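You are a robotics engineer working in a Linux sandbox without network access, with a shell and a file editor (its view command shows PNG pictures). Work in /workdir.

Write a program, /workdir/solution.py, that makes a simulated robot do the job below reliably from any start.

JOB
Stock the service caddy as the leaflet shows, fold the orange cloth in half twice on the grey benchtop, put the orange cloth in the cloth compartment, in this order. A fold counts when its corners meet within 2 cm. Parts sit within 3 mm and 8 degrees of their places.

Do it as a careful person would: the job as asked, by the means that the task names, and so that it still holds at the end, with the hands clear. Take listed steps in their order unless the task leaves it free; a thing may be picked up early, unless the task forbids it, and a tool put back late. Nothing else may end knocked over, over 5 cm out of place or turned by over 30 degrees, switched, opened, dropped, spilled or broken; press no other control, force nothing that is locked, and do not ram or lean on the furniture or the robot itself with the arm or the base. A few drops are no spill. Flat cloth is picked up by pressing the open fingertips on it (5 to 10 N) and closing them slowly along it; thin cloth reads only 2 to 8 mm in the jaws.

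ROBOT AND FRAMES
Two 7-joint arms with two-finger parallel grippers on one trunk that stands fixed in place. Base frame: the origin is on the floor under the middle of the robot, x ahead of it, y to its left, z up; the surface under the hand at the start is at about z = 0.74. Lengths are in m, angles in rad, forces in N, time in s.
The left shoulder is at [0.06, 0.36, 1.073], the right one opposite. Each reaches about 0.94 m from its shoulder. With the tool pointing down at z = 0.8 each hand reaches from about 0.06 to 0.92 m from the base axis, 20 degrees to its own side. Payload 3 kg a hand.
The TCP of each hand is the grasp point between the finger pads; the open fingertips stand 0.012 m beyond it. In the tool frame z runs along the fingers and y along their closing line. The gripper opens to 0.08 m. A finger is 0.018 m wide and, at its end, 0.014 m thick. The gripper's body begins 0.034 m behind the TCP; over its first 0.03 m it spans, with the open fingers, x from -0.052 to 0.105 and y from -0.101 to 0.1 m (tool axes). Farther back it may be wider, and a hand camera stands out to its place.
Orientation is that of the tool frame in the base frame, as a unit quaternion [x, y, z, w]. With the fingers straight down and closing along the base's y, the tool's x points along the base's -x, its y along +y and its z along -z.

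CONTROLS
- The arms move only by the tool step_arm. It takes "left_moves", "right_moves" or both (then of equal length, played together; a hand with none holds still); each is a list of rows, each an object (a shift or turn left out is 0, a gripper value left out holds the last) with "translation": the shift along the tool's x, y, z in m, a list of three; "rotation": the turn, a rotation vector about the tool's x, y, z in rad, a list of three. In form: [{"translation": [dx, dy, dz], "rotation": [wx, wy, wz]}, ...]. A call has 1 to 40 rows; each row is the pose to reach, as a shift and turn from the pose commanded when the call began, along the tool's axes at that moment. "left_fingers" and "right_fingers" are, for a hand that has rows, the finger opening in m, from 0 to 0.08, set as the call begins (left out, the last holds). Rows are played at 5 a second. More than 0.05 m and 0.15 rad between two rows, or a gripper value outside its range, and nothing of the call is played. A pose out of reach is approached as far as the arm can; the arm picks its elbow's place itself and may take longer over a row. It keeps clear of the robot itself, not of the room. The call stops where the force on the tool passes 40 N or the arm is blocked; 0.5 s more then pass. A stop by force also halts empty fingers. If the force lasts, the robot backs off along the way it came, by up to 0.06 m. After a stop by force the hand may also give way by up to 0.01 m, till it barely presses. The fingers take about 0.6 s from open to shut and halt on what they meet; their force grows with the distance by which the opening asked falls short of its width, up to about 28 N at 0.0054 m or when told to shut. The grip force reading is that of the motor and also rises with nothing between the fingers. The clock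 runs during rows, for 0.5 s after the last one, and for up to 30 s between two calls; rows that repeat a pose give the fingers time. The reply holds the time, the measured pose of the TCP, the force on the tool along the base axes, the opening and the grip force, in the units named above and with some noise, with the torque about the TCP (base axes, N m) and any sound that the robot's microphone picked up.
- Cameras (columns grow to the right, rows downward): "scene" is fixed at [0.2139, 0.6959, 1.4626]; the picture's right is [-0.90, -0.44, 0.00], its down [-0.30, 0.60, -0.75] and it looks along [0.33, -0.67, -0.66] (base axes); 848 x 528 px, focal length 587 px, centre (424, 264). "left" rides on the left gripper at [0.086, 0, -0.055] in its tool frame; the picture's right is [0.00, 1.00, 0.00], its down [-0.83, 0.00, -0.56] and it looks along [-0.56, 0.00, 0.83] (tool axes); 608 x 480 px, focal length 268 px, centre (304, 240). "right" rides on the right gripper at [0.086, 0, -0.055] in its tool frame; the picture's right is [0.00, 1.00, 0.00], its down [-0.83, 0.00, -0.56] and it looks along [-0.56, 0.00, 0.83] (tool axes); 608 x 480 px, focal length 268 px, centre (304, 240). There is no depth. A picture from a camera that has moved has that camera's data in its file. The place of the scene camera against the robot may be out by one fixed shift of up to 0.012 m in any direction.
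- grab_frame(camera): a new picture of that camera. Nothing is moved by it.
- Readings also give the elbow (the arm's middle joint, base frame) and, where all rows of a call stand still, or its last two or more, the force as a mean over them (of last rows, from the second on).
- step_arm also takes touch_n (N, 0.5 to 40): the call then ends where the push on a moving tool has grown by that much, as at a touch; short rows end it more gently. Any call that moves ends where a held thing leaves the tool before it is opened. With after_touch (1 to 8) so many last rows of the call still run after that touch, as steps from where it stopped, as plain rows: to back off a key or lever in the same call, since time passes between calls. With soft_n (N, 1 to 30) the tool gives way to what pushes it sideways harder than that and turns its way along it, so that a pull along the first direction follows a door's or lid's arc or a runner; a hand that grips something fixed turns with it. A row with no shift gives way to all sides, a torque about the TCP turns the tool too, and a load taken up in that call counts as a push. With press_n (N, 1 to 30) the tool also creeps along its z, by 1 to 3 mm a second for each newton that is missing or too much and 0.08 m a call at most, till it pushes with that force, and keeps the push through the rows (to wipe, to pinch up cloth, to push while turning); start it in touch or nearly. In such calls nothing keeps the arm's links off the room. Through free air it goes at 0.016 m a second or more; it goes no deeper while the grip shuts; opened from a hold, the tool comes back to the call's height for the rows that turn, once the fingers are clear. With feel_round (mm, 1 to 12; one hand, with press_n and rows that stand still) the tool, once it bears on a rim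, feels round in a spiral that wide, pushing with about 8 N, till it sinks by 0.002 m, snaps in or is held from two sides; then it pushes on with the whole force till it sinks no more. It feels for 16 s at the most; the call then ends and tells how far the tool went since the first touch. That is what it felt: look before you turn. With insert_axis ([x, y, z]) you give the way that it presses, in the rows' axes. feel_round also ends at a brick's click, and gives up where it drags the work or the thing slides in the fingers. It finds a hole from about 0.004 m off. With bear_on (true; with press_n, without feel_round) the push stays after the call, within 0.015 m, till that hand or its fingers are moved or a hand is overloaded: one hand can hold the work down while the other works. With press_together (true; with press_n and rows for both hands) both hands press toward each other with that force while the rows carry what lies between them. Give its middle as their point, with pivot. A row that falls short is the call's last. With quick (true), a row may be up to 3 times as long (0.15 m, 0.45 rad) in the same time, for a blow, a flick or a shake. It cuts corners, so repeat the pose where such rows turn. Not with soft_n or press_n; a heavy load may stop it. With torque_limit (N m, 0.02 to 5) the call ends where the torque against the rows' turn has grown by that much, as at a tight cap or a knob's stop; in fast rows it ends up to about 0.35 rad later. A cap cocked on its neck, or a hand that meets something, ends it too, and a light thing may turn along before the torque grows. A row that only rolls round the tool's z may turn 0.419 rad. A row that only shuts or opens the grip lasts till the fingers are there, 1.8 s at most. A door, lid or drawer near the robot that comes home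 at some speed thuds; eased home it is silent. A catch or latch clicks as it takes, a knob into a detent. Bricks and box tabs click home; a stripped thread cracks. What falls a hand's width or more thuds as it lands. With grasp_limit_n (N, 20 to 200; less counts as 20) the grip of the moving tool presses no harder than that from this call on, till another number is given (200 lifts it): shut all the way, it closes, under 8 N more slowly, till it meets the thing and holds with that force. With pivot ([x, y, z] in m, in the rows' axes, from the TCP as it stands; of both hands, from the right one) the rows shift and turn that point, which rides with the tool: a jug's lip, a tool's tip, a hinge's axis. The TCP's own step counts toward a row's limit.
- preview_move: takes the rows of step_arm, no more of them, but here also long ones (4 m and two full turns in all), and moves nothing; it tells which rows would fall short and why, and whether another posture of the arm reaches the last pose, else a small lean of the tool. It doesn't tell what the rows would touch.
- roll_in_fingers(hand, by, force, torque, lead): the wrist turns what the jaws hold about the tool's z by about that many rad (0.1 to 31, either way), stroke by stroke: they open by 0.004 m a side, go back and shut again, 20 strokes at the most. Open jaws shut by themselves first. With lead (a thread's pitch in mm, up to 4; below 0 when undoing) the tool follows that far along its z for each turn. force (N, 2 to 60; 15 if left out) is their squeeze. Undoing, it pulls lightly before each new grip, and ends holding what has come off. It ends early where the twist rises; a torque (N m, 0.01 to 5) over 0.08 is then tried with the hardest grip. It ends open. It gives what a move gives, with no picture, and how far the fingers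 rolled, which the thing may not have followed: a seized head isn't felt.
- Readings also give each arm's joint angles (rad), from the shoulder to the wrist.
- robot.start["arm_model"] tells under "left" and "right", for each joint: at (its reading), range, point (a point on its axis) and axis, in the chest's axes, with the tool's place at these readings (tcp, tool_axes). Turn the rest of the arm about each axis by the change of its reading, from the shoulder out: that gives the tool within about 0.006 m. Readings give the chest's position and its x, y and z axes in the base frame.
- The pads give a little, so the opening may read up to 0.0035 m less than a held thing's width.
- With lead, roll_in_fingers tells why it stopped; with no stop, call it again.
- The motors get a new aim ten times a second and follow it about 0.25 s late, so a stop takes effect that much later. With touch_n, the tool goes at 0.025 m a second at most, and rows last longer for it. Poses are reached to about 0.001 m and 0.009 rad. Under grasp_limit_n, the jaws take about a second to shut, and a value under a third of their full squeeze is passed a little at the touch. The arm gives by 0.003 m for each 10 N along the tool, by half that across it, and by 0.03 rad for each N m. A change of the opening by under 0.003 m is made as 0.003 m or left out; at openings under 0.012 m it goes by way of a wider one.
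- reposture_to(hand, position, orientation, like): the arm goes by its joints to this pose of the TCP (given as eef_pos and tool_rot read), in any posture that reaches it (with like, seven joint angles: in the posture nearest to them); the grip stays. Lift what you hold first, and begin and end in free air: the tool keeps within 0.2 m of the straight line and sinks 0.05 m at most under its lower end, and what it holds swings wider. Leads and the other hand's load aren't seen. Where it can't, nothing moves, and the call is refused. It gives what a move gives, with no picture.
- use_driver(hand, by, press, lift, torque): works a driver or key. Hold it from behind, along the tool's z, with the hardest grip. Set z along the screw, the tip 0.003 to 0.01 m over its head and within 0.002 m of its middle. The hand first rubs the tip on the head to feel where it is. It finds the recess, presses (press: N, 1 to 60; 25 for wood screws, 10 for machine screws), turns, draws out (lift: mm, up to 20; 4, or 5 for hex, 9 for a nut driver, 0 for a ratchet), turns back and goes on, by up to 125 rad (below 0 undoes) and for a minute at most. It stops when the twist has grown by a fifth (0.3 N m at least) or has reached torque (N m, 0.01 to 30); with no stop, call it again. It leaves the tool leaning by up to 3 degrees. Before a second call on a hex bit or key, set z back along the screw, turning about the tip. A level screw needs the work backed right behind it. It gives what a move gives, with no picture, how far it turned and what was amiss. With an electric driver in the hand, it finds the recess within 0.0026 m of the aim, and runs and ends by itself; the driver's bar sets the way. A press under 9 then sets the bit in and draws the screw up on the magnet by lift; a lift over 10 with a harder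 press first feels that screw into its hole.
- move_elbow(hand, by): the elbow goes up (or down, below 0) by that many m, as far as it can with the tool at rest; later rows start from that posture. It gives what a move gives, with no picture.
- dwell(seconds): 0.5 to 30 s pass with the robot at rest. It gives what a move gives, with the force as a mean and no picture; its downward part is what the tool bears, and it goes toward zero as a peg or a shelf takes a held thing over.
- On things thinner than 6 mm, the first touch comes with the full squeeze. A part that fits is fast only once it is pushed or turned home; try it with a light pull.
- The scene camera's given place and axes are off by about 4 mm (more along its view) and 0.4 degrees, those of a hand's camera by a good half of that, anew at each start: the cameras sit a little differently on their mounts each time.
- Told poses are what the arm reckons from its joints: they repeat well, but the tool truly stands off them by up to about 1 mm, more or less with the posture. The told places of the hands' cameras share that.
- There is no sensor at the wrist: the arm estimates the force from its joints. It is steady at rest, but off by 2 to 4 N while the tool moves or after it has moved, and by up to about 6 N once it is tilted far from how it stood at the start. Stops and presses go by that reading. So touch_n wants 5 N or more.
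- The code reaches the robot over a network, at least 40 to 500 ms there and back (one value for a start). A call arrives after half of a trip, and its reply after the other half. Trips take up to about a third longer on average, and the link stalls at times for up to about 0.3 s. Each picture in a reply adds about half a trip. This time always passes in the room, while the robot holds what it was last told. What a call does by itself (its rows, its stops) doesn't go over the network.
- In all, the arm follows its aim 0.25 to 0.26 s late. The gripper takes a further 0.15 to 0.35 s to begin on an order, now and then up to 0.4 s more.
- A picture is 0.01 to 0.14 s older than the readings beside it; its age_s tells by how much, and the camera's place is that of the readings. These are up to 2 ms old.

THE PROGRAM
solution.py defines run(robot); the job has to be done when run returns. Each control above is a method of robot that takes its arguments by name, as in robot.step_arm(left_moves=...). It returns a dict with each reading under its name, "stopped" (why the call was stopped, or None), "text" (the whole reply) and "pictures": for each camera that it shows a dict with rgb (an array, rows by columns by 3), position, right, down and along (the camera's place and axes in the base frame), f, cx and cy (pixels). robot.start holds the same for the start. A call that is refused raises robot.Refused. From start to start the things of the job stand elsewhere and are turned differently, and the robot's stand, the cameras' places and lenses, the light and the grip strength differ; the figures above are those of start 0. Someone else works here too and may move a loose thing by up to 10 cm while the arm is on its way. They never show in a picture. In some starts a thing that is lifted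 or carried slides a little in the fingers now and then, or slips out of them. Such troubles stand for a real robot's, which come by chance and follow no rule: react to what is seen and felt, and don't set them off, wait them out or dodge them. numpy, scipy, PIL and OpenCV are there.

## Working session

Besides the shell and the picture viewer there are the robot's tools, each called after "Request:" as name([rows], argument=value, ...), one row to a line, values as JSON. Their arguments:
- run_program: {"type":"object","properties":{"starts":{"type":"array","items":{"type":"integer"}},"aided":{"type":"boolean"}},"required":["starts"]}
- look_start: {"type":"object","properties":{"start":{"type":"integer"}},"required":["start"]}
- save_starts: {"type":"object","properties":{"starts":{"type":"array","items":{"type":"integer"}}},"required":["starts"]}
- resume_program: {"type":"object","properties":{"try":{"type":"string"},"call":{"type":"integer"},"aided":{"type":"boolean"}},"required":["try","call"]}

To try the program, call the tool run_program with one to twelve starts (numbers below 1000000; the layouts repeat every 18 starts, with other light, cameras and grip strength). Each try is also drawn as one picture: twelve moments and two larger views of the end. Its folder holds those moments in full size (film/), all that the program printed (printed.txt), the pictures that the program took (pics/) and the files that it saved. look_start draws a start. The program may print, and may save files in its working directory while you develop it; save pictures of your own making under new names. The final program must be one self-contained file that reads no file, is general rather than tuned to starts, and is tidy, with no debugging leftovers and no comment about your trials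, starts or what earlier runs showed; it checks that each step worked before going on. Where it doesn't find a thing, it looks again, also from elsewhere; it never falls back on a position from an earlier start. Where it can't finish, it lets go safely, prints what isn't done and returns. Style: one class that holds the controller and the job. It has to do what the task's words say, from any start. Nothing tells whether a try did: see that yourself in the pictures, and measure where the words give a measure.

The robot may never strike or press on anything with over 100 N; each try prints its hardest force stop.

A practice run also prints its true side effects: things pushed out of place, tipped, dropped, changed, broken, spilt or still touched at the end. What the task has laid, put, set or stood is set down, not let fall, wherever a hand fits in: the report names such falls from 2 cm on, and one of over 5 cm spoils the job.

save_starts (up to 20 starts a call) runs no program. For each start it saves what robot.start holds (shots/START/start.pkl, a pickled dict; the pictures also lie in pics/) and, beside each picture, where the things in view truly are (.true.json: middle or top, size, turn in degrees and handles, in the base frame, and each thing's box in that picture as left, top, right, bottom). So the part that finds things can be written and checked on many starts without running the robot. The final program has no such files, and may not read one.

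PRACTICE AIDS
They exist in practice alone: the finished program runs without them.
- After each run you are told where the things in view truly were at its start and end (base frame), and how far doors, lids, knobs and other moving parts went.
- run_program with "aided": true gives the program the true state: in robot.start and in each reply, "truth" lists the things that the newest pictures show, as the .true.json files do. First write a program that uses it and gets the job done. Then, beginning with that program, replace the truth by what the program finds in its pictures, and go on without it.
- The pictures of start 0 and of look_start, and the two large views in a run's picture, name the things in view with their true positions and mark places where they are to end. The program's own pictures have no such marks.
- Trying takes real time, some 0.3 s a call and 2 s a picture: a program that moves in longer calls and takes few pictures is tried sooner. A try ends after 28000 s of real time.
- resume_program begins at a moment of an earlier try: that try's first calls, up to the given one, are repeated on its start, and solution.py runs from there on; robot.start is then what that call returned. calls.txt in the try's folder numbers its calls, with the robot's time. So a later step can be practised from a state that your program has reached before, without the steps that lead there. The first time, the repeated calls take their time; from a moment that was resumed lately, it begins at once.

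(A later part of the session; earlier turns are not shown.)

```bash
cd /workdir; cat src/d_ctrl.py; cat src/b_geom.py
```

```text
class CaddyJob:
    """The controller of the two arms and the job that it does."""

    def __init__(self, robot):
        self.robot = robot
        self.reading = robot.start
        self.mount = {hand: np.eye(4) for hand in HANDS}
        self.grey = {}
        self.table = BENCH_HEIGHT
        self.bench = self.caddy = self.leaflet = None
        self.places, self.last_seen, self.refuted = {}, {}, []
        self.mishap = False
        self.stocked = set()
        self.held = {hand: None for hand in HANDS}
        self.heap = np.zeros((0, 3))
        self.chance = np.random.default_rng(0)

    # ------------------------------------------------------------ moving

    def tool(self, hand):
        turn = Rotation.from_quat(self.reading[hand + "_tool_rot"]).as_rotvec()
        return place(self.reading[hand + "_eef_pos"], turn)

    def pose(self, hand):
        return tool_pose(hand, self.tool(hand))

    def opening(self, hand):
        return self.reading[hand + "_grip_width"]

    def rows(self, hand, poses):
        back = np.linalg.inv(self.tool(hand))
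        steps = [back @ tool_place(pose) for pose in poses]
        return [{"translation": m[:3, 3].tolist(), "rotation": Rotation.from_matrix(m[:3, :3]).as_rotvec().tolist()}
                for m in steps]

    def move(self, ways, step=0.04, grips=None, **options):
        """Take each hand through its list of poses, together. False if something stopped them."""
        tracks = {hand: [self.pose(hand)] for hand in ways}
        for goals in zip(*ways.values()):
            count = max(steps_between(tracks[hand][-1], goal, step) for hand, goal in zip(ways, goals))
            for hand, goal in zip(ways, goals):
                tracks[hand] += list(np.linspace(tracks[hand][-1], goal, count + 1)[1:])
        options.update({hand + "_fingers": float(width) for hand, width in (grips or {}).items()})
        tracks = {hand: track[1:] for hand, track in tracks.items()}
        while any(tracks.values()):
            count = 20 if any(abs(t[:40][-1][3] - t[0][3]) > 2.6 for t in tracks.values()) else 40
            moves = {hand + "_moves": self.rows(hand, track[:count]) for hand, track in tracks.items()}
            self.reading = self.robot.step_arm(**moves, **options)
            if self.reading["stopped"]:
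                return False
            tracks = {hand: track[count:] for hand, track in tracks.items()}
            if any(t and np.linalg.norm((t[0] - self.pose(hand))[:3]) > 0.048 for hand, t in tracks.items()):
                return False
        return True

    def grip(self, widths, rows=5, **options):
        options.update({hand + "_fingers": float(width) for hand, width in widths.items()})
        self.reading = self.robot.step_arm(**{hand + "_moves": [{}] * rows for hand in widths}, **options)

    def near(self, hand, pose, tolerance=0.004):
        gap = self.pose(hand) - pose
        return np.linalg.norm(gap[:3]) < tolerance and np.linalg.norm(wrap(gap[3:])) < 10 * tolerance

    def room(self, points, target=None):
        """How far each point is from the leaflet, the wall and the parts other than a target."""
        gaps = [leaflet_distance(self.leaflet, points), WALL - carry(np.linalg.inv(self.bench), points)[:, 0]]
        if target is not None:
            gaps.append(caddy_distance(self.caddy, points))
        for thing in PARTS:
            if thing.name in self.places and thing is not target:
                gaps += [solid_distance(shape, self.places[thing.name], points) for shape in thing.solids]
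        return np.min(gaps, axis=0)

    def clearance(self, hand, poses, opening, target=None, lenient=False):
        """The least gap between the arm and the room over these poses; -1 if one is out of reach."""
        tips = np.vstack(fingers(opening, np.vstack([PAD, KNUCKLE])))
        if self.held[hand] is not None:
            tips = np.vstack([tips, carry(self.held[hand].matrix, self.held[hand].thing.points[::3])])
        points, radii, lowest = [], [], np.inf
        for pose in poses:
            reached, balls = arm_shape(hand, pose)
            if not reached and not lenient:
                return -1.0
            matrix = tool_place(pose)
            body = carry(matrix, HAND_BODY)
            points += [carry(matrix, tips), body, balls[:, :3]]
            radii += [np.zeros(len(tips) + len(body)), balls[:, 3]]
            lowest = min(lowest, body[:, 2].min(), (balls[:, 2] - balls[:, 3]).min())
        return min((self.room(np.vstack(points), target) - np.concatenate(radii)).min(), lowest - self.table)

    def routes(self, hand, start, goal):
        """Lists of poses to pass between two poses, the plainest first."""
        def raised(pose, z):
            return shifted(pose, UP * max(0.0, z - pose[2]))

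        def drawn_back(pose, x):
            return shifted(pose, [min(0.0, x - pose[0]), 0, 0])

        cruise = self.table + 0.095 + (self.held[hand].thing.hold if self.held[hand] else 0.005)
        for z in (cruise, cruise + 0.06):
            a, b = raised(start, z), raised(goal, z)
            yield from ([a, b], [a, np.r_[a[:3], b[3:]], b], [a, np.r_[b[:3], a[3:]], b])
            for x in self.leaflet[0, 3] - np.array([0.0, 0.06, 0.12]):
                yield [a, drawn_back(a, x), drawn_back(b, x), b]
            middle = np.array([self.leaflet[0, 3] - 0.14, SIDE[hand] * 0.06, z])
            yield [a, np.r_[middle, a[3:]], np.r_[middle, a[3], 0, 0], np.r_[middle, b[3], 0, 0], np.r_[middle, b[3:]], b]
        yield [raised(start, self.table + 0.35), raised(goal, self.table + 0.35)]

    def travel(self, hand, goal, opening=None):
        """Go to a pose in free air, round the leaflet and over everything else."""
        start, width = self.pose(hand), max(self.opening(hand), opening or 0)
        wanted = min(0.015, self.clearance(hand, [start, goal], width, lenient=True) - 0.001)
        best, best_route = -np.inf, None
        for route in self.routes(hand, start, goal):
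            corners = [start] + route + [goal]
            poses = np.vstack([np.linspace(a, b, steps_between(a, b, 0.02, 0.2) + 1)[1:]
                               for a, b in zip(corners, corners[1:])])
            gap = self.clearance(hand, poses, width, lenient=True)
            merit = min(0.0, gap - wanted) - 0.002 * sum(not arm_shape(hand, pose)[0] for pose in poses)
            if merit > best and gap > min(wanted, 0.003) - 0.002:
                best, best_route = merit, route
            if best == 0:
                break
        if best_route is None:
            return False
        arrived = self.move({hand: best_route + [goal]}, grips=None if opening is None else {hand: opening})
        if arrived and not self.near(hand, goal) and self.near(hand, goal, 0.03):
            self.move({hand: [goal, goal]})
        return self.near(hand, goal, 0.008)

    def parking(self, hand):
        return pose_at((0.38, 0.47 if hand == "left" else self.bench[1, 3] - 0.42, self.table + 0.26))

    def park(self, hand):
        if not self.near(hand, self.parking(hand), 0.03):
            self.travel(hand, self.parking(hand))

    # ------------------------------------------------------------ looking

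    def look(self, hand):
        """A picture from a hand, with the benchtop's colour as 1 and the hand itself blanked."""
        shot = self.robot.grab_frame(camera=hand)["pictures"][hand]
        told = place(shot["position"])
        told[:3, :3] = Rotation.from_matrix(np.c_[shot["right"], shot["down"], shot["along"]]).as_matrix()
        view = Bag(hand=hand, told=told, camera=told @ self.mount[hand], maps={},
                   focal=np.array([shot["f"], shot["cx"] - 0.5, shot["cy"] - 0.5]),
                   rgb=cv2.GaussianBlur(shot["rgb"].astype(np.float32), (0, 0), 0.6))
        own = [points for shape in (PAD, np.vstack([PAD[PAD[:, 2] < 0], KNUCKLE]))
               for points in fingers(self.opening(hand), shape)]
        view = without(view, [carry(self.tool(hand), points) for points in own])
        view.rgb[425:] = np.nan
        if self.bench is None:
            spots = block((0.42, -0.24, self.table), (0.55, 0.16, self.table), 0.01)
        else:
            spots = carry(self.bench, block((-0.27, -0.16, 0), (0.27, 0.4, 0), 0.01))
            spots = spots[leaflet_distance(self.leaflet, spots) > 0.02]
        tones = sample(view.rgb, pixels(view, spots))
        tones = tones[np.isfinite(tones[:, 0])]
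        tones = tones[np.ptp(tones, axis=1) < 0.3 * tones.max(1, initial=0)]
        if hand in self.grey:
            relative = tones / self.grey[hand]
            tones = tones[(np.ptp(relative, axis=1) < 0.12 * relative.max(1, initial=0)) & (relative[:, 1] > 0.5)]
        if len(tones) > 40:
            self.grey[hand] = np.median(tones, axis=0)
        view.rgb /= self.grey.get(hand, np.nanmedian(view.rgb[::8, ::8], axis=(0, 1)))
        return view

    def find_caddy(self, view, around, span, turn):
        """The caddy's place within a span and turn of the given one, and the share of its rims met."""
        points, directions = socket_outline()
        rims, holes = [(points + inset * np.cross(UP, directions))[::3] for inset in (0.0018, 0.009)]

        def light_on_dark(v):
            light = np.nan_to_num(v.rgb.mean(2), nan=1.0)
            floor = cv2.morphologyEx(light, cv2.MORPH_OPEN, np.ones((11, 11)))
            return cv2.GaussianBlur((light - floor) * ramp(floor, 0.8, 0.55), (0, 0), 1.0) + 0 * v.rgb[..., 0]

        origins = around[:3, 3] + block((-span, -span, 0), (span, span, 0), 0.003)
        yaws = heading(around[:2, 0]) + np.linspace(-turn, turn, 2 * round(turn / 0.05) + 1)
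        rough, = sweep([view], light_on_dark, rims, holes, origins, yaws)
        return refine([view], rough, socket_outline, (0.005, 0.005, 0.005, 0, 0, 0.03), (4, 3, 2), True)

    def find_leaflet(self, views):
        points, directions = leaflet_outline()
        normal = unit(np.array([-LEAFLET_TOP[1], 0, LEAFLET_TOP[0]]))
        inward = np.cross(normal, directions)[::2]

        def warmth(v):
            paper = 6 * np.log((v.rgb[..., 0] + 0.1) / (v.rgb[..., 2] + 0.1))
            return cv2.GaussianBlur(np.clip(paper, -0.3, 0.7) + 0.5 * v.rgb[..., 1].clip(0, 1.3), (0, 0), 1.5)

        origins = lattice(np.arange(0.48, 0.9, 0.006), np.arange(-0.32, 0.15, 0.006), [self.table])
        guesses = sweep(views, warmth, points[::2] + 0.007 * inward, points[::2] - 0.007 * inward, origins,
                        np.arange(-0.12, 0.13, 0.03), 4)
        return max((refine(views, guess, leaflet_outline, (0.01, 0.01, 0, 0, 0, 0.03), (9, 5, 3, 2), True)
                    for guess in guesses), key=lambda fit: fit[1])

    def find_bench(self, views):
        points, directions = bench_outline()
        inward = np.cross(UP, directions)
        expected = np.r_[carry(self.caddy, [0.0875, 0.278, 0])[:2], self.table]

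        def coolness(v):
            return 4 * np.log((v.rgb[..., 2] + 0.1) / (v.rgb[..., 0] + 0.1)) + v.rgb[..., 1]

        origins = expected + block((-0.1, -0.1, 0), (0.1, 0.1, 0), 0.004)
        rough, = sweep(views, coolness, points + 0.004 * inward, points - 0.004 * inward, origins,
                       [heading(self.caddy[:2, 0])])
        return refine(views, rough, bench_outline, (0.005, 0.005, 0, 0, 0, 0.01), (4, 2), True)

    def calibrate(self, hand, views, with_caddy):
        """Find how the camera sits on its mount, and with it the caddy, from views of the sockets."""
        mount, caddy, points = self.mount[hand], self.caddy, socket_outline()[0][::6]
        spread = np.r_[0.002, 0.002, 0.003, [0.002] * 3, np.array([0.005, 0.005, 0.001, 0.02]) * (with_caddy or 1e-3)]
        seen = [pixels(view, carry(self.find_caddy(view, caddy, 0.024, 0)[0], points)) for view in views]

        def arrange(state, view):
            return (view.told @ mount @ place(state[:3], state[3:6]),
                    place(state[6:9]) @ caddy @ place((0, 0, 0), state[9]))

        def misses(scaled):
            setups = [arrange(scaled * spread, view) for view in views]
            return np.r_[np.ravel([project(camera, view.focal, carry(matrix, points)) - spots
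                                   for (camera, matrix), view, spots in zip(setups, views, seen)]), scaled]

        start = least_squares(misses, np.zeros(len(spread)), loss="soft_l1").x * spread
        state, share = fit_edges(views, arrange, socket_outline, spread, (4, 3, 2, 2), True, start)
        if share > 0.55:
            self.mount[hand] = mount @ place(state[:3], state[3:6])
            self.caddy = arrange(state, views[0])[1]
            self.table = self.bench[2, 3] = self.leaflet[2, 3] = self.caddy[2, 3]
        return share

    def survey(self):
        """Find the caddy, the leaflet and the bench, and calibrate both hand cameras."""
        self.move({hand: [np.r_[self.pose(hand)[:2], 1.1, self.pose(hand)[3:]]] for hand in HANDS})
        for aside in (0, -0.07, 0.06):
            views = []
            for x, pitch in ((0.44, -0.3), (0.5, 0.4), (0.58, -0.15)):
                self.move({hand: [pose_at((x, SIDE[hand] * 0.26 - 0.08 + aside, 1.1), 0, pitch)] for hand in HANDS})
                views += [self.look(hand) for hand in HANDS]
            self.caddy, caddy_share = self.find_caddy(views[-1], place((0.53, -0.42, self.table)), 0.2, 0.15)
            leaflet, leaflet_share = self.find_leaflet(views)
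            bench, bench_share = self.find_bench(views)
            if min(caddy_share, leaflet_share, bench_share) > 0.4:
                break
        else:
            raise RuntimeError("the caddy, the leaflet or the bench cannot be made out")
        self.leaflet, self.bench, self.caddy[2, 3] = leaflet, bench, self.table
        self.park("left")
        sockets = carry(self.caddy, [0.097, 0, SOCKET_RIM])
        for hand, stands in (("right", ((0.2, 0, -0.35), (0.2, 0, 0.25), (0.19, 1.57, 0.1), (0.19, 2.3, -0.3))),
                             ("left", ((0.3, -1.1, 0.5), (0.24, -1.1, 0.5)))):
            views = []
            for distance, yaw, pitch in stands:
                poses = [viewing(sockets, distance + more, yaw, pitch) for more in np.arange(0, 0.3, 0.02)]
                pose = next((p for p in poses if self.clearance(hand, [p], 0.08) > 0.02), None)
                if pose is not None and self.travel(hand, pose):
                    views.append(self.look(hand))
            if self.calibrate(hand, views, hand == "right") <= 0.55 and hand == "right":
                raise RuntimeError("the sockets cannot be measured")
            if hand == "right":
                self.park(hand)


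# ---------------------------------------------------------------- geometry

def unit(v):
    return v / (np.linalg.norm(v, axis=-1, keepdims=True) + 1e-12)


def wrap(angle, around=0.0, period=2 * math.pi):
    return (angle - around + period / 2) % period - period / 2 + around


def heading(v):
    return math.atan2(v[1], v[0])


def place(origin, turn=(0, 0, 0)):
    """The matrix of a place, from its origin and a rotation vector or a yaw."""
    matrix = np.eye(4)
    matrix[:3, :3] = Rotation.from_rotvec(UP * turn if np.isscalar(turn) else turn).as_matrix()
    matrix[:3, 3] = origin
    return matrix


def carry(matrix, points):
    return np.asarray(points) @ matrix[:3, :3].T + matrix[:3, 3]


def tool_place(pose):
    matrix = place(pose[:3])
    matrix[:3, :3] = Rotation.from_euler("ZYX", [pose[3], -pose[4], pose[5]]).as_matrix() * [-1, 1, -1]
    return matrix


def tool_pose(hand, matrix):
    """The pose of a tool place, with the yaw taken within the wrist's range."""
    yaw, pitch, roll = Rotation.from_matrix(matrix[:3, :3] * [-1, 1, -1]).as_euler("ZYX")
    middle = heading(matrix[:3, 3] - SHOULDER[hand]) - SIDE[hand] * math.pi / 4
    return np.r_[matrix[:3, 3], wrap(yaw, middle), -pitch, roll]


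def pose_at(point, yaw=0.0, pitch=0.0, roll=0.0):
    return np.r_[point, yaw, pitch, roll]


def shifted(pose, by):
    return pose + np.r_[by, 0, 0, 0]


def lifted(poses, by):
    return {hand: shifted(pose, UP * by) for hand, pose in poses.items()}


def backed(pose, distance):
    return shifted(pose, -distance * tool_place(pose)[:3, 2])


def viewing(point, distance, yaw=0.0, pitch=-0.3):
    """The tool pose whose camera has the point in the clear part of its picture."""
    axes = tool_place(pose_at((0, 0, 0), yaw, pitch))[:3, :3]
    camera = np.asarray(point) - distance * axes @ [-0.37, 0, 0.93]
    return pose_at(camera - axes @ [0.086, 0, -0.055], yaw, pitch)


def steps_between(a, b, step, turn=0.13):
    return max(1, math.ceil(max(np.linalg.norm(b[:3] - a[:3]) / step, np.linalg.norm(b[3:] - a[3:]) / turn)))


def subdivided(course, count):
    return np.vstack([np.linspace(a, b, count + 1)[1:] for a, b in zip(course, course[1:])])


def lattice(*axes):
    return np.stack(np.meshgrid(*axes, indexing="ij"), -1).reshape(-1, len(axes))


def block(low, high, pitch):
    return lattice(*[np.linspace(a, b, math.ceil((b - a) / pitch) + 1) for a, b in zip(low, high)])


def along_ring(ring, pitch, shortest=0.0):
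    """Points along the sides of a closed polygon that are long enough, and its direction at each."""
    points, directions = [], []
    for a, b in zip(ring, np.roll(ring, -1, 0)):
        length = np.linalg.norm(b - a)
        count = max(int(length > shortest), round(length / pitch))
        share = (np.arange(count) + 1) / (count + 1)
        points.append(a + share[:, None] * (b - a))
        directions.append(np.tile(unit(b - a), (count, 1)))
    return np.vstack(points), np.vstack(directions)


def rectangle(size, z=0.0):
    return np.c_[np.array([[1, 1], [-1, 1], [-1, -1], [1, -1]]) * np.array(size[:2]) / 2, np.full(4, z)]


def lies(matrix):
    return matrix[2, 2] < 0.7


def end_for_end(thing, matrix):
    return matrix @ place(UP * thing.body.top, (math.pi, 0, 0))


def postures(thing, fallen, step):
    """The ways in which a part can stand, or lie, on the origin."""
    if not fallen:
        return [place((0, 0, 0), yaw) for yaw in np.arange(0, step / 2 if thing.round else 3.1, step)]
    return [place(UP * thing.size[side] / 2, yaw) @ place((0, 0, 0), (0, math.pi / 2, 0))
            @ place(-UP * thing.height / 2, side * math.pi / 2)
            for side in range(2 - thing.round) for yaw in np.arange(0, 6.2 if len(thing.solids) > 1 else 3.1, step)]


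def squared(thing, in_hand):
    """How a part sits in the tool's frame once the closing pads have squared it up."""
    local = in_hand[1, :3] * [1, 1, 0]
    across = in_hand[:3, :3] @ unit(local if thing.round else local * (np.abs(local) == np.abs(local).max()))
    matrix = place((0, 0, 0), np.cross(across, [0, 1, 0])) @ in_hand
    matrix[1, 3] = 0
    return matrix


def solid_distance(shape, matrix, points):
    local = (points - matrix[:3, 3]) @ matrix[:3, :3]
    if shape.round:
        across = np.linalg.norm(local[:, :2], axis=1, keepdims=True) - shape.size[0] / 2
    else:
        across = np.abs(local[:, :2]) - shape.size / 2
    gaps = np.c_[across, np.maximum(local[:, 2] - shape.top, shape.bottom - local[:, 2])]
    return np.linalg.norm(np.maximum(gaps, 0), axis=1) + np.minimum(gaps.max(1), 0)


def caddy_distance(matrix, points):
    """Distance from the caddy, with only the cloth compartment taken as hollow."""
    local = (points - matrix[:3, 3]) @ matrix[:3, :3]
    outside = (np.abs(local[:, :2]) - np.array(CADDY_SIZE[:2]) / 2).max(1)
    hollow = COMPARTMENT_SIZE / 2 - np.abs(local[:, :2] - COMPARTMENT_MIDDLE).max(1)
    return np.maximum.reduce([outside, hollow, local[:, 2] - CADDY_SIZE[2]])


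def leaflet_distance(matrix, points):
    """Distance from the leaflet with its stand, whose origin is the middle of its foot."""
    x, y, z = ((points - matrix[:3, 3]) @ matrix[:3, :3]).T
    slope = unit(np.subtract(LEAFLET_TOP, LEAFLET_FOOT))
    front = np.maximum(z * slope[0] - x * slope[1], -x)
    gaps = np.c_[np.maximum.reduce([front, z - LEAFLET_TOP[1], x - LEAFLET_DEPTH]), np.abs(y) - LEAFLET_WIDTH / 2]
    return np.linalg.norm(np.maximum(gaps, 0), axis=1) + np.minimum(gaps.max(1), 0)


# ---------------------------------------------------------------- the arm's shape

HAND_BODY = np.vstack([
    block((-0.013, -0.096, -0.034), (0.013, 0.096, -0.034), 0.012),
    block((-0.023, -0.102, -0.066), (0.023, 0.102, -0.066), 0.024),
    block((-0.023, -0.102, -0.115), (0.023, 0.102, -0.115), 0.046),
    block((-0.052, -0.017, -0.083), (-0.028, 0.017, -0.043), 0.024),
    block((0.072, -0.016, -0.083), (0.108, 0.016, -0.044), 0.024),
])
PAD = block((-0.009, 0, -0.005), (0.009, 0.0145, FINGERTIP), 0.009)
KNUCKLE = np.vstack([block((-0.010, 0.010, -0.012), (0.010, 0.020, -0.012), 0.01),
                     block((-0.011, 0.010, -0.034), (0.011, 0.027, -0.021), 0.013)])


def fingers(opening, shape):
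    one = shape + [0, opening / 2, 0]
    return one, one * [1, -1, 1]


def hand_balls(hand, pose):
    return np.vstack([np.c_[carry(tool_place(pose), HAND_BODY), np.full(len(HAND_BODY), 0.004)], arm_shape(hand, pose)[1]])


def gap_between(balls, others):
    return (cdist(balls[:, :3], others[:, :3]) - balls[:, 3:] - others[:, 3]).min()


def arms_gap(poses):
    return gap_between(*[hand_balls(hand, pose) for hand, pose in poses.items()])


def leaned(pose, turn):
    """The pose, turned about its TCP by a rotation vector."""
    matrix = place(pose[:3], turn)[:3, :3] @ tool_place(pose)[:3, :3]
    yaw, pitch, roll = Rotation.from_matrix(matrix * [-1, 1, -1]).as_euler("ZYX")
    return pose_at(pose[:3], wrap(yaw, pose[3]), -pitch, roll)


def at_ease(hand, pose):
    """The pose, leaned no more than the arm needs far out or close to its shoulder."""
    outward = unit((pose[:3] - SHOULDER[hand]) * [1, 1, 0])
    for lean in sorted(np.arange(-14, 20) * 0.05, key=abs):
        eased = leaned(pose, lean * np.cross(outward, UP))
        flange = backed(eased, 0.207)[:3] - SHOULDER[hand]
        if math.hypot(*flange[:2]) > 0.33 and arm_shape(hand, shifted(eased, 0.02 * outward))[0]:
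            return eased
    return pose


def kept_apart(poses):
    """The hands' poses at ease, and leaned away from each other till there is room between them."""
    if len(poses) == 1:
        return {hand: at_ease(hand, pose) for hand, pose in poses.items()}
    axis = np.cross(UP, unit((poses["left"] - poses["right"])[:3]))
    for lean in np.arange(0, 0.75, 0.05):
        apart = {hand: at_ease(hand, leaned(pose, SIDE[hand] * lean * axis)) for hand, pose in poses.items()}
        if arms_gap(apart) > ELBOW_ROOM:
            break
    return apart


def arm_shape(hand, pose):
    """Whether the arm reaches the pose with its elbow up, and balls that cover its wrist."""
    matrix = tool_place(pose)
    axis = matrix[:3, 2]
    flange = pose[:3] - 0.207 * axis
    outward = unit((flange - SHOULDER[hand]) * [1, 1, 0])
    hinge = np.cross(outward, UP)
    for _ in range(4):
        offset = unit(np.cross(hinge, axis))
        wrist = flange - 0.088 * offset
        span = wrist - SHOULDER[hand]
        length = np.linalg.norm(span)
        outward = unit(span * [1, 1, 0])
        corner = math.acos(np.clip((0.3928**2 + length**2 - 0.3266**2) / (2 * 0.3928 * length), -1, 1))
        slope = math.asin(span[2] / length) - corner - 0.212
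        forearm = outward * math.cos(slope) + UP * math.sin(slope)
        bend = np.cross(axis, forearm)
        hinge = unit(bend + 0.3 * max(0.0, 1 - np.linalg.norm(bend) / 0.5) * np.cross(outward, UP))
        hinge *= math.copysign(1, hinge @ np.cross(outward, UP) + 0.3)
    flex = math.atan2(bend @ hinge, axis @ forearm)
    twist = wrap(math.atan2(hinge @ matrix[:3, 0], -hinge @ matrix[:3, 1]), pose[3] - heading(outward))
    twist *= SIDE[hand]
    sideways = abs(axis @ np.cross(outward, UP))
    reached = 0.215 < length < 0.695 and -3.4 < twist < 1.85 and (flex > 0.25 or flex > -0.4 and sideways < 0.08)
    inner = wrist + SIDE[hand] * 0.075 * hinge
    balls = [(pose[:3] - 0.14 * axis, 0.055), (flange, 0.06), (flange - 0.05 * axis, 0.055), (wrist, 0.065),
             (inner, 0.06), (inner - 0.1 * forearm, 0.06), (wrist - 0.22 * forearm, 0.075)]
    return reached, np.array([np.r_[centre, radius] for centre, radius in balls])
```

```bash
cd /workdir; cat dev/x5.py dev/full.py dev/cl.py dev/harness.py dev/cs.py dev/pick.py dev/build.sh
```

```text
from full import *
def spic(job,p=None,r=130):
    s=job.robot.grab_frame(camera='scene')['pictures']['scene']; d=np.array(job.spy.truth['orange cloth']['centre'] if p is None else p)-s['position']
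    u,v=[int(s['f']*(d@s[k])/(d@s['along'])+s[c]) for k,c in (('right','cx'),('down','cy'))]
    im=np.pad(s['rgb'],((300,300),(300,300),(0,0)))[300+v-r:300+v+r,300+u-r*4//3:300+u+r*4//3,::-1]
    cv2.imwrite(f'cloth/s{job.spy.n:04d}.jpg',cv2.resize(im,(400,300),interpolation=cv2.INTER_CUBIC))
def pair(job,x,y,apart,h,yaws):
    return kept_apart({k:pose_at(job.over((x,y+SIDE[k]*apart/2),h),yaws[k]) for k in HANDS})
def t1(job):
    ring=job.see_cloth(); bulk=ring.mean(0); low,high=job.free_top()
    a,b=corner_of(ring,(-1,.7)),corner_of(ring,(-1,-.7))
    job.take_cloth([Bag(kind='hem',holds=[tip_hold(ring,a.index),tip_hold(ring,b.index)])])
    job.hang(HANDS,bulk,np.array([low[0]+.15,0]),.32); spic(job)
    yaws={k:job.pose(k)[3] for k in HANDS}; sep=lambda:job.pose('left')[1]-job.pose('right')[1]
    job.follow([pair(job,low[0]+.15,0,.36,.32,yaws)],.005,touch_n=7); job.log('# taut',sep(),job.reading['left_force'],job.reading['right_force'],job.reading['stopped'],OC(job).tolist()); spic(job)
    d=sep()-.01; job.follow([pair(job,low[0]+.15,0,d,.32,yaws)]*3); job.log('# eased',job.reading['left_force'],job.reading['right_force'],OC(job).tolist())
    for pts in (((-.03,.32),(-.03,.13),(-.03,.13)),((.1,.12),),((.22,.12),),((.27,.08),(.3,.03),(.305,.008))):
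        ok=job.follow([pair(job,low[0]+x,0,d,h,yaws) for x,h in pts],.025); job.log('#',ok,job.pose('left'),job.pose('right'),OC(job).tolist()); spic(job)
    job.release(HANDS); job.see_cloth()
from cl import *
QC=('lead','pinch_poses','take_cloth','tip_plans','opening_plans','overview','unwind','holds_cloth','touch_cloth')
def OC(job): return np.array(job.spy.truth['orange cloth']['own_corners'])
def rel(job):
    o=OC(job); o=o[np.argsort(o[:,2])]; return str(((o-o[0])[1:]*1000).round().astype(int).tolist()).replace(' ','')+' d%.0f/%.0f'%(1e3*cdist(o[:,:2],o[:,:2]).max(),1e3*cdist(o,o).max())
def pairs(job):
    o=OC(job); best=min((((0,1),(2,3)),((0,3),(1,2))),key=lambda ps:sum(math.dist(o[a],o[b]) for a,b in ps))
    ps=sorted(best,key=lambda p:-o[p[0],1]); out=[]
    for p in ps:
        a,b=sorted(p,key=lambda i:o[i,2]); out.append(((o[b]-o[a])*1000).round().astype(int).tolist())
    return str(out).replace(' ','')
def closeup(job,hand,c,yaws,tag):
    for yaw in yaws:
        p=next((p for p in [at_ease(hand,viewing(np.r_[c[:2],.742],d,yaw,pt)) for d,pt in ((.15,-.1),(.15,.15),(.18,.2),(.22,.2))] if job.clearance(hand,[p],.08,'cloth')>.015),None)
        if p is None or not job.follow([{hand:shifted(p,UP*.04)},{hand:p}],grips={hand:.08}): continue
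        v=job.look(hand); u,w=pixels(v,np.r_[c[:2],.742]).astype(int); job.log('CLOSE',tag,hand,yaw)
        im=np.clip(np.nan_to_num(v.rgb)*170,0,255).astype(np.uint8)[:,:,::-1].copy()
        for q in OC(job): cv2.circle(im,tuple(pixels(v,q).round().astype(int).tolist()),0,(255,0,0),-1)
        im=np.pad(im,((100,100),(100,100),(0,0)))[w+40:w+160,u+20:u+180]
        cv2.imwrite(f'cloth/{tag}{job.spy.n:04d}.jpg',cv2.resize(im[::-1,::-1],None,fx=3,fy=3,interpolation=cv2.INTER_CUBIC))
def instrument(job):
    def pic(hand,tag='s'):
        v=job.robot.grab_frame(camera=hand)['pictures'][hand]['rgb']; cv2.imwrite(f'cloth/{tag}{job.spy.n:04d}.jpg',v[::-1,::-1,::-1])
        T=job.spy.truth.get('orange cloth'); T and job.log('pic',job.pose(hand),T['corners'],T['own_corners'])
    job.spy.pic=pic; last={'m':None}; see=job.see_cloth
    def wrap_(name):
        m=getattr(job,name)
        def g(*a,**k):
            r=m(*a,**k); last['m']=(name,r)
            if name=='stowed' and 'orange cloth' in job.spy.truth:
                T=job.spy.truth['orange cloth']; c=carry(np.linalg.inv(job.caddy),np.array(T['corners']))[:,:2]-COMPARTMENT_MIDDLE
                job.log('#STOWED',r,rel(job),'out %.0f'%(1e3*(np.abs(c).max()-.095))); job.log('corners',c.round(3).tolist()); closeup(job,'right',np.median(OC(job),axis=0),(0,1.7),'e')
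            return r
        setattr(job,name,g)
    for n in ('open_cloth','fold_again','stow','stowed'): wrap_(n)
    def see2(*a,**k):
        ring=see(*a,**k)
        if last['m'] and last['m'][1] and job.T and ring is not None:
            n=last['m'][0]
            if n=='open_cloth' and last['m'][1]=='first fold': job.log('#F1',pairs(job),oblong_of(ring,.1415,.283,TUNE.tol) is not None); os.rename(f'cloth/{job.spy.n:04d}.png',f'cloth/a{job.spy.n:04d}.png')
            if n=='fold_again': job.log('#F2',rel(job),oblong_of(ring,.1415,.1415,TUNE.tol) is not None); os.rename(f'cloth/{job.spy.n:04d}.png',f'cloth/b{job.spy.n:04d}.png')
            o=OC(job)
            if n=='open_cloth' and last['m'][1]=='first fold':
                closeup(job,'left',o[o[:,1].argmax()],(0,),'c'); job.follow([{'left':shifted(job.pose('left'),[0,.05,.1])}]); closeup(job,'right',o[o[:,1].argmin()],(0,),'c'); job.follow([{'right':shifted(job.pose('right'),[0,-.05,.1])}])
            if n=='fold_again':
                job.park('left'); closeup(job,'right',np.median(o,axis=0),(0,1.7),'d'); job.follow([{'right':shifted(job.pose('right'),[0,0,.08])}])
        last['m']=None
        return ring
    job.see_cloth=see2
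def start_no(): return int(re.findall(r'start(\d+)',os.getcwd())[0])
def full(robot,cap,repeat=False,**tune):
    vars(TUNE).update(tune)
    job=make(robot,quiet=QC); watch(job); instrument(job); job.spy.cap=cap
    def go():
        job.survey(); job.scan()
        for t in PARTS: job.stock(t)
        job.log('STOCKED',tune)
        job.pack_cloth()
        while repeat: job.pack_cloth()
    guard(job,go)
def again(robot,run,cap=1e9,**tune):
    vars(TUNE).update(tune)
    job=restore(robot,run,QC); instrument(job); job.spy.cap=job.spy.t+cap; job.log('STOCKED'); guard(job,job.pack_cloth)
"""cloth dev helpers"""
import sys,glob,os,re; sys.path.insert(0,'/workdir/dev')
from draw import *
def restore(robot, run, quiet=()):
    s=re.findall(r'start(\d+)',os.getcwd())[0]
    job=make(robot,quiet=tuple(quiet)+('free_top','over','reaching','edge_distance','cloth_distance'))
    _,old,_=load(sorted(glob.glob(f'/workdir/runs/{run}_start{s}/views/*.pkl'))[-1])
    for k in 'mount grey table bench caddy leaflet places stocked'.split(): setattr(job,k,getattr(old,k))
    watch(job); return job
def ortho(job,views,T=None,ring=None,label=''):
    low,high=job.free_top(); pit=.0016
    xs=np.arange(low[0]+.44,low[0]-.06,-pit); ys=np.arange(high[1]+.05,low[1]-.05,-pit)[:420]
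    sp=lattice(xs,ys,[job.table+.002]).reshape(len(xs),len(ys),3)
    a=np.array([sample(v.rgb,pixels(v,sp)) for v in views])
    k=0 if T is None or T['centre'][1]>(low[1]+high[1])/2 or len(a)==1 else 1
    im=np.where(np.isnan(a[k]),a[(k+1)%len(a)],a[k]); im=np.clip(np.nan_to_num(im)*150,0,255).astype(np.uint8)[:,:,::-1].copy()
    px=lambda p:(int(round((ys[0]-p[1])/pit)),int(round((xs[0]-p[0])/pit)))
    if ring is not None:
        for p in ring[::3]: cv2.circle(im,px(p),0,(255,0,0),-1)
    if T:
        for i,p in enumerate(T['own_corners']): cv2.circle(im,px(p),3,[(0,255,0),(255,255,0),(255,0,255),(255,255,255)][i],-1 if p[2]<.7425 else 1)
        label+=' open %.2f'%T['lies_open']
    cv2.putText(im,label,(3,12),0,.4,(0,255,255),1)
    return cv2.resize(im,(400,300),interpolation=cv2.INTER_AREA)
def watch(job):
    see=job.see_cloth; os.makedirs('cloth',exist_ok=True)
    def g(*a,**k):
        ring=see(*a,**k); T=job.spy.truth.get('orange cloth'); job.T=T
        cv2.imwrite(f'cloth/{job.spy.n:04d}.png',ortho(job,job.views,T,ring,os.path.basename(os.getcwd())+f' {job.spy.n}'))
        pickle.dump((ring,T),open(f'cloth/{job.spy.n:04d}.pkl','wb'))
        if T: job.log('TRUE',T['own_corners'],T['lies_open'],T['top_z'])
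        return ring
    job.see_cloth=g
if __name__=='__main__':
    rows=[[cv2.imread(p) for p in sorted(glob.glob(r+'/cloth/*.png'))] for g in sys.argv[3:] for r in sorted(glob.glob('/workdir/runs/'+g))]
    n=int(sys.argv[1]); sc=float(sys.argv[2]); out=[]
    for r in rows:
        out+=r+[np.zeros((300,400,3),np.uint8)]*(-len(r)%n)
    grid([cv2.resize(i,None,fx=sc,fy=sc,interpolation=cv2.INTER_AREA) for i in out],n,'/tmp/a.png')
"""dev harness: logs calls, truth comparisons, and saves views"""
import sys, time, pickle, traceback, os, functools
import numpy as np
import job as J
from job import *
np.set_printoptions(precision=4, suppress=True, linewidth=200)
class Spy:
    def __init__(s, robot, log): s.r = robot; s.start = robot.start; s.Refused = robot.Refused; s.truth = {}; s.log = log; s.n = 0; s.t = 0; s.cap = 1e9; s.take(robot.start)
    def take(s, r):
        for t in r.get('truth') or []: s.truth[t['name']] = t
        s.t = r.get('t', s.t)
    def __getattr__(s, name):
        def f(**kw):
            if s.t > s.cap: raise TimeoutError('cap')
            r = getattr(s.r, name)(**kw); s.take(r); s.n += 1
            if name == 'reposture_to': s.log('  . reposture', r['stopped'])
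            if name == 'step_arm':
                hs = [h for h in HANDS if h + '_moves' in kw]
                extra = {k: (round(v, 4) if isinstance(v, float) else v) for k, v in kw.items() if 'moves' not in k}
                s.log(f"  . {len(kw[hs[0] + '_moves'])}r", *[f"{h[0]}{r[h + '_eef_pos']} w{r[h + '_grip_width']} F{r[h + '_force']}" for h in hs], extra or '', ('STOP ' + r['stopped'].split('): ')[-1].replace('the force on the tool ', '')[:44]) if r['stopped'] else '', [f'{k[:30]}:{str(v)[:90]}' for k, v in r.items() if 'sound' in k or 'heard' in k or 'short' in k or 'out of reach' in k] or '')
            return r
        return f
def short(v):
    if isinstance(v, np.ndarray):
        if v.shape == (4, 4): return f"[{v[:3, 3]} yaw {np.degrees(heading(v[:2, 0])):.1f} tilt {np.degrees(np.arccos(np.clip(v[2, 2], -1, 1))):.1f}]"
        return str(v.round(4).tolist()) if v.size <= 16 else f'arr{v.shape}'
    if isinstance(v, Bag):
        if hasattr(v, 'name'): return v.name.split()[0]
        if hasattr(v, 'rgb'): return 'view'
        return '{' + ' '.join(f'{k}={short(x)}' for k, x in vars(v).items()) + '}'
    if isinstance(v, (tuple, list)): return '(' + ', '.join(short(x) for x in v[:8]) + ')'
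    if isinstance(v, dict): return '{' + ', '.join(f'{k}:{short(x)}' for k, x in v.items()) + '}'
    if isinstance(v, (float, np.floating)): return f'{v:.4f}'
    return 'fn' if callable(v) else str(v)
QUIET = set('tool pose opening rows move grip near room clearance parking park look in_sight standing bench_spots hover grasps still_held setting socket run cloth_spots colour_fit guesses locate travel let_go routes doubt note hold_point onward_grasps view_from approach free_top over upward edge_distance cloth_distance on_support pinch_options aloof passable follow outline gather'.split())
def make(robot, quiet=()):
    f = open('log.txt', 'w'); t0 = time.time()
    def log(*a): print(f'{spy.n:4d} {spy.t:6.1f}', *[short(x) if isinstance(x, Bag) else x for x in a], file=f, flush=True)
    spy = Spy(robot, log); job = J.CaddyJob(spy); job.log = log; job.spy = spy
    def wrapm(name):
        m = getattr(job, name)
        def g(*a, **k):
            if name in ('stock', 'pick', 'insert', 'set_aside', 'scan'): log('>>', name, *[short(x) for x in a])
            c = time.process_time(); r = m(*a, **k); c = time.process_time() - c
            x = ''
            th = a[0] if a and isinstance(a[0], Bag) and hasattr(a[0], 'name') else None
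            if name == 'measure_held' and job.held[a[0]]:
                h = job.held[a[0]]; M = job.tool(a[0]) @ h.matrix; T = spy.truth.get(h.thing.name)
                x = f"inhand {h.matrix[:3, 3]} lean {h.matrix[0, 2]:.3f}" + (f" ERR {1000 * (carry(M, UP * h.thing.height / 2) - T['centre']).round(4)} ttilt {T['tilt']}" if T else '')
            if name in ('measure', 'inspect') and th.name in job.places:
                m_ = job.places[th.name]; T = spy.truth.get(th.name); x = short(m_) + (f" axis {m_[:3, 2].round(2)}" if lies(m_) else '')
                if T: x += f" ERR {1000 * (carry(m_, UP * th.height / 2) - T['centre']).round(4)} " + (f"ttilt {T['tilt']}" if lies(m_) or T['tilt'] > 3 else '' if th.round else f"{wrap(np.degrees(heading(m_[:2, 0])) + 90 - T['yaw'], 0, 180):.1f}")
            if name == 'seated' and th.name in spy.truth:
                T = spy.truth[th.name]; x = f"TRUE off {1000 * (T['centre'] - carry(job.socket(th, job.caddy), UP * th.height / 2)).round(4)} yaw {T['yaw']} tilt {T['tilt']}"
            if name == 'calibrate': x = f"{1000 * job.mount[a[0]][:3, 3]} {1000 * Rotation.from_matrix(job.mount[a[0]][:3, :3]).as_rotvec()} caddy {short(job.caddy)}"
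            if name == 'scan': x = {n.split()[0]: (('L' if lies(m_) else '') + str(round(1000 * np.linalg.norm(carry(m_, UP * .027)[:2] - spy.truth[n]['centre'][:2]))) if n in spy.truth else ('L' if lies(m_) else '') + str(m_[:2, 3].round(3))) for n, m_ in job.places.items() if n not in job.stocked}
            if name in ('pinch','hang','trail','release','fold_back','stow','fold_again','smooth_corners') and 'orange cloth' in spy.truth: x = 'OC ' + str(spy.truth['orange cloth']['own_corners'])
            log(name, *[short(v) for v in a if not (isinstance(v, Bag) and hasattr(v, 'rgb'))], '->', short(r), x, f'cpu {c:.1f}' if c > 1 else '')
            return r
        setattr(job, name, g)
    for name, v in vars(J.CaddyJob).items():
        if callable(v) and not name.startswith('_') and name not in QUIET and name not in quiet: wrapm(name)
    for fn in ('refine',):
        orig = getattr(J, fn)
        def g(*a, orig=orig, **k):
            r = orig(*a, **k); os.environ.get('V') and log('    refine', short(r)); return r
        setattr(J, fn, g)
    look = job.look
    def lk(hand):
        v = look(hand)
        os.makedirs('views', exist_ok=True)
        st = {k: x for k, x in vars(job).items() if not callable(x) and k not in ("robot", "spy", "views")}
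        st['reading'] = {k: x for k, x in job.reading.items() if k not in ('pictures', 'text')}
        pickle.dump((Bag(**{**vars(v), 'rgb': v.rgb.astype(np.float16)}), st, dict(spy.truth)), open(f'views/{spy.n:04d}.pkl', 'wb'))
        return v
    job.look = lk
    return job
def guard(job, fn):
    t = time.time()
    try: fn(); print('OK', round(time.time() - t))
    except Exception as e:
        job.log(traceback.format_exc()); print('EXC', repr(e)[:200])
def load(path):
    v, st, truth = pickle.load(open(path, 'rb')); v.rgb = v.rgb.astype(np.float32); v.maps = {}
    job = J.CaddyJob(Bag(start=None)); vars(job).update(st)
    for h in job.held.values():
        if h is not None: h.thing = next(p for p in PARTS if p.name == h.thing.name)
    return v, job, truth
"""cs.py glob: one line per run of the cloth rounds"""
import sys,glob,re
for run in sorted(sum([glob.glob('/workdir/runs/'+g) for g in sys.argv[1:]],[])):
    ev=[];on=False
    for l in open(run+'/log.txt'):
        w=l.split()
        if 'STOCKED' in l: on=True; ev.append('t'+w[1][:-2])
        if 'Error' in l and 'cap' not in l and 'raise' not in l: ev.append(l.strip()[:80])
        if not on or len(w)<3: continue
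        if w[2]=='TRUE': ev.append(f'|{w[0]}:{w[-2][1:] if w[-2][0]=="0" else w[-2]}')
        elif w[2]=='PLAN':
            k=re.search(r'kind=(\w+)',l).group(1)
            ev.append(('W' if 'neat=True hands' in l else 'V' if 'whole=True neat=False hands' in l else 'H') if k=='hem' else k[0].upper())
        elif w[2]=='smooth_corners': ev.append('s')
        elif "press_n" in l and "fingers': 0.0}" in l:
            x=1e4*float(re.search(r' w(\S+)',l).group(1))
            if x<10 or x>45 or 'STOP' in l: ev.append('w%.0f'%x+('!' if 'STOP' in l else ''))
        elif 'held thing left' in l: ev.append('SLIP')
        elif 'out of reach' in l: ev.append('SHORT')
        elif 'STOP' in l and 'changed by' not in l: ev.append('STOP')
        elif w[2] in('pinch','hang','trail','stow','fold_again') and '-> False' in l: ev.append('no'+w[2])
        elif w[2]=='trailing':
            ev.append('tr:'+('None' if w[3]=='None' else ','.join('%.0f'%(1e3*float(x)) if q=='True' else 'x' for q,x in re.findall(r'square=(\w+).*?lack=([\d.]+)',l))+'/%.0f'%(1e3*float(re.search(r'width=([\d.]+)',l).group(1)))))
        elif w[2]=='#bench': pass
        elif w[2].startswith('#'): ev.append(' '.join(w[2:]).replace('True','+').replace('False','-'))
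        if w[0].isdigit(): last=w[1]
    print(run.split('_')[-1][5:]+':',' '.join(ev),'T'+last[:-2] if on else '')
"""pick.py cols width run:first-last ... : sheet of cloth pictures"""
import sys; sys.path.insert(0,'/workdir/dev')
from draw import *
import glob
ims=[]; W=int(sys.argv[2])
for a in sys.argv[3:]:
    r,*o=a.split(':'); lo,hi=map(int,o[0].split('-')) if o and o[0] else (0,9999); tags=o[1] if len(o)>1 else None
    for d in sorted(glob.glob('/workdir/runs/'+r)):
        for p in sorted(glob.glob(d+'/cloth/*.png')+glob.glob(d+'/cloth/*.jpg'),key=lambda p:p[-8:-4]):
            t=p.split('/')[-1][0]; t='0' if t.isdigit() else t
            if lo<=int(p[-8:-4])<=hi and (t in tags if tags else p.endswith('png')):
                i=cv2.resize(cv2.imread(p),(W,W*3//4),interpolation=cv2.INTER_AREA)
                if p.endswith('jpg'): cv2.putText(i,d[-7:].split('t')[-1]+' '+p[-9:-4],(3,12),0,.4,(0,255,255),1)
                ims.append(i)
grid(ims,int(sys.argv[1]),'/tmp/a.png')
#!/bin/bash
cat /workdir/src/*.py > /workdir/dev/job.py
```

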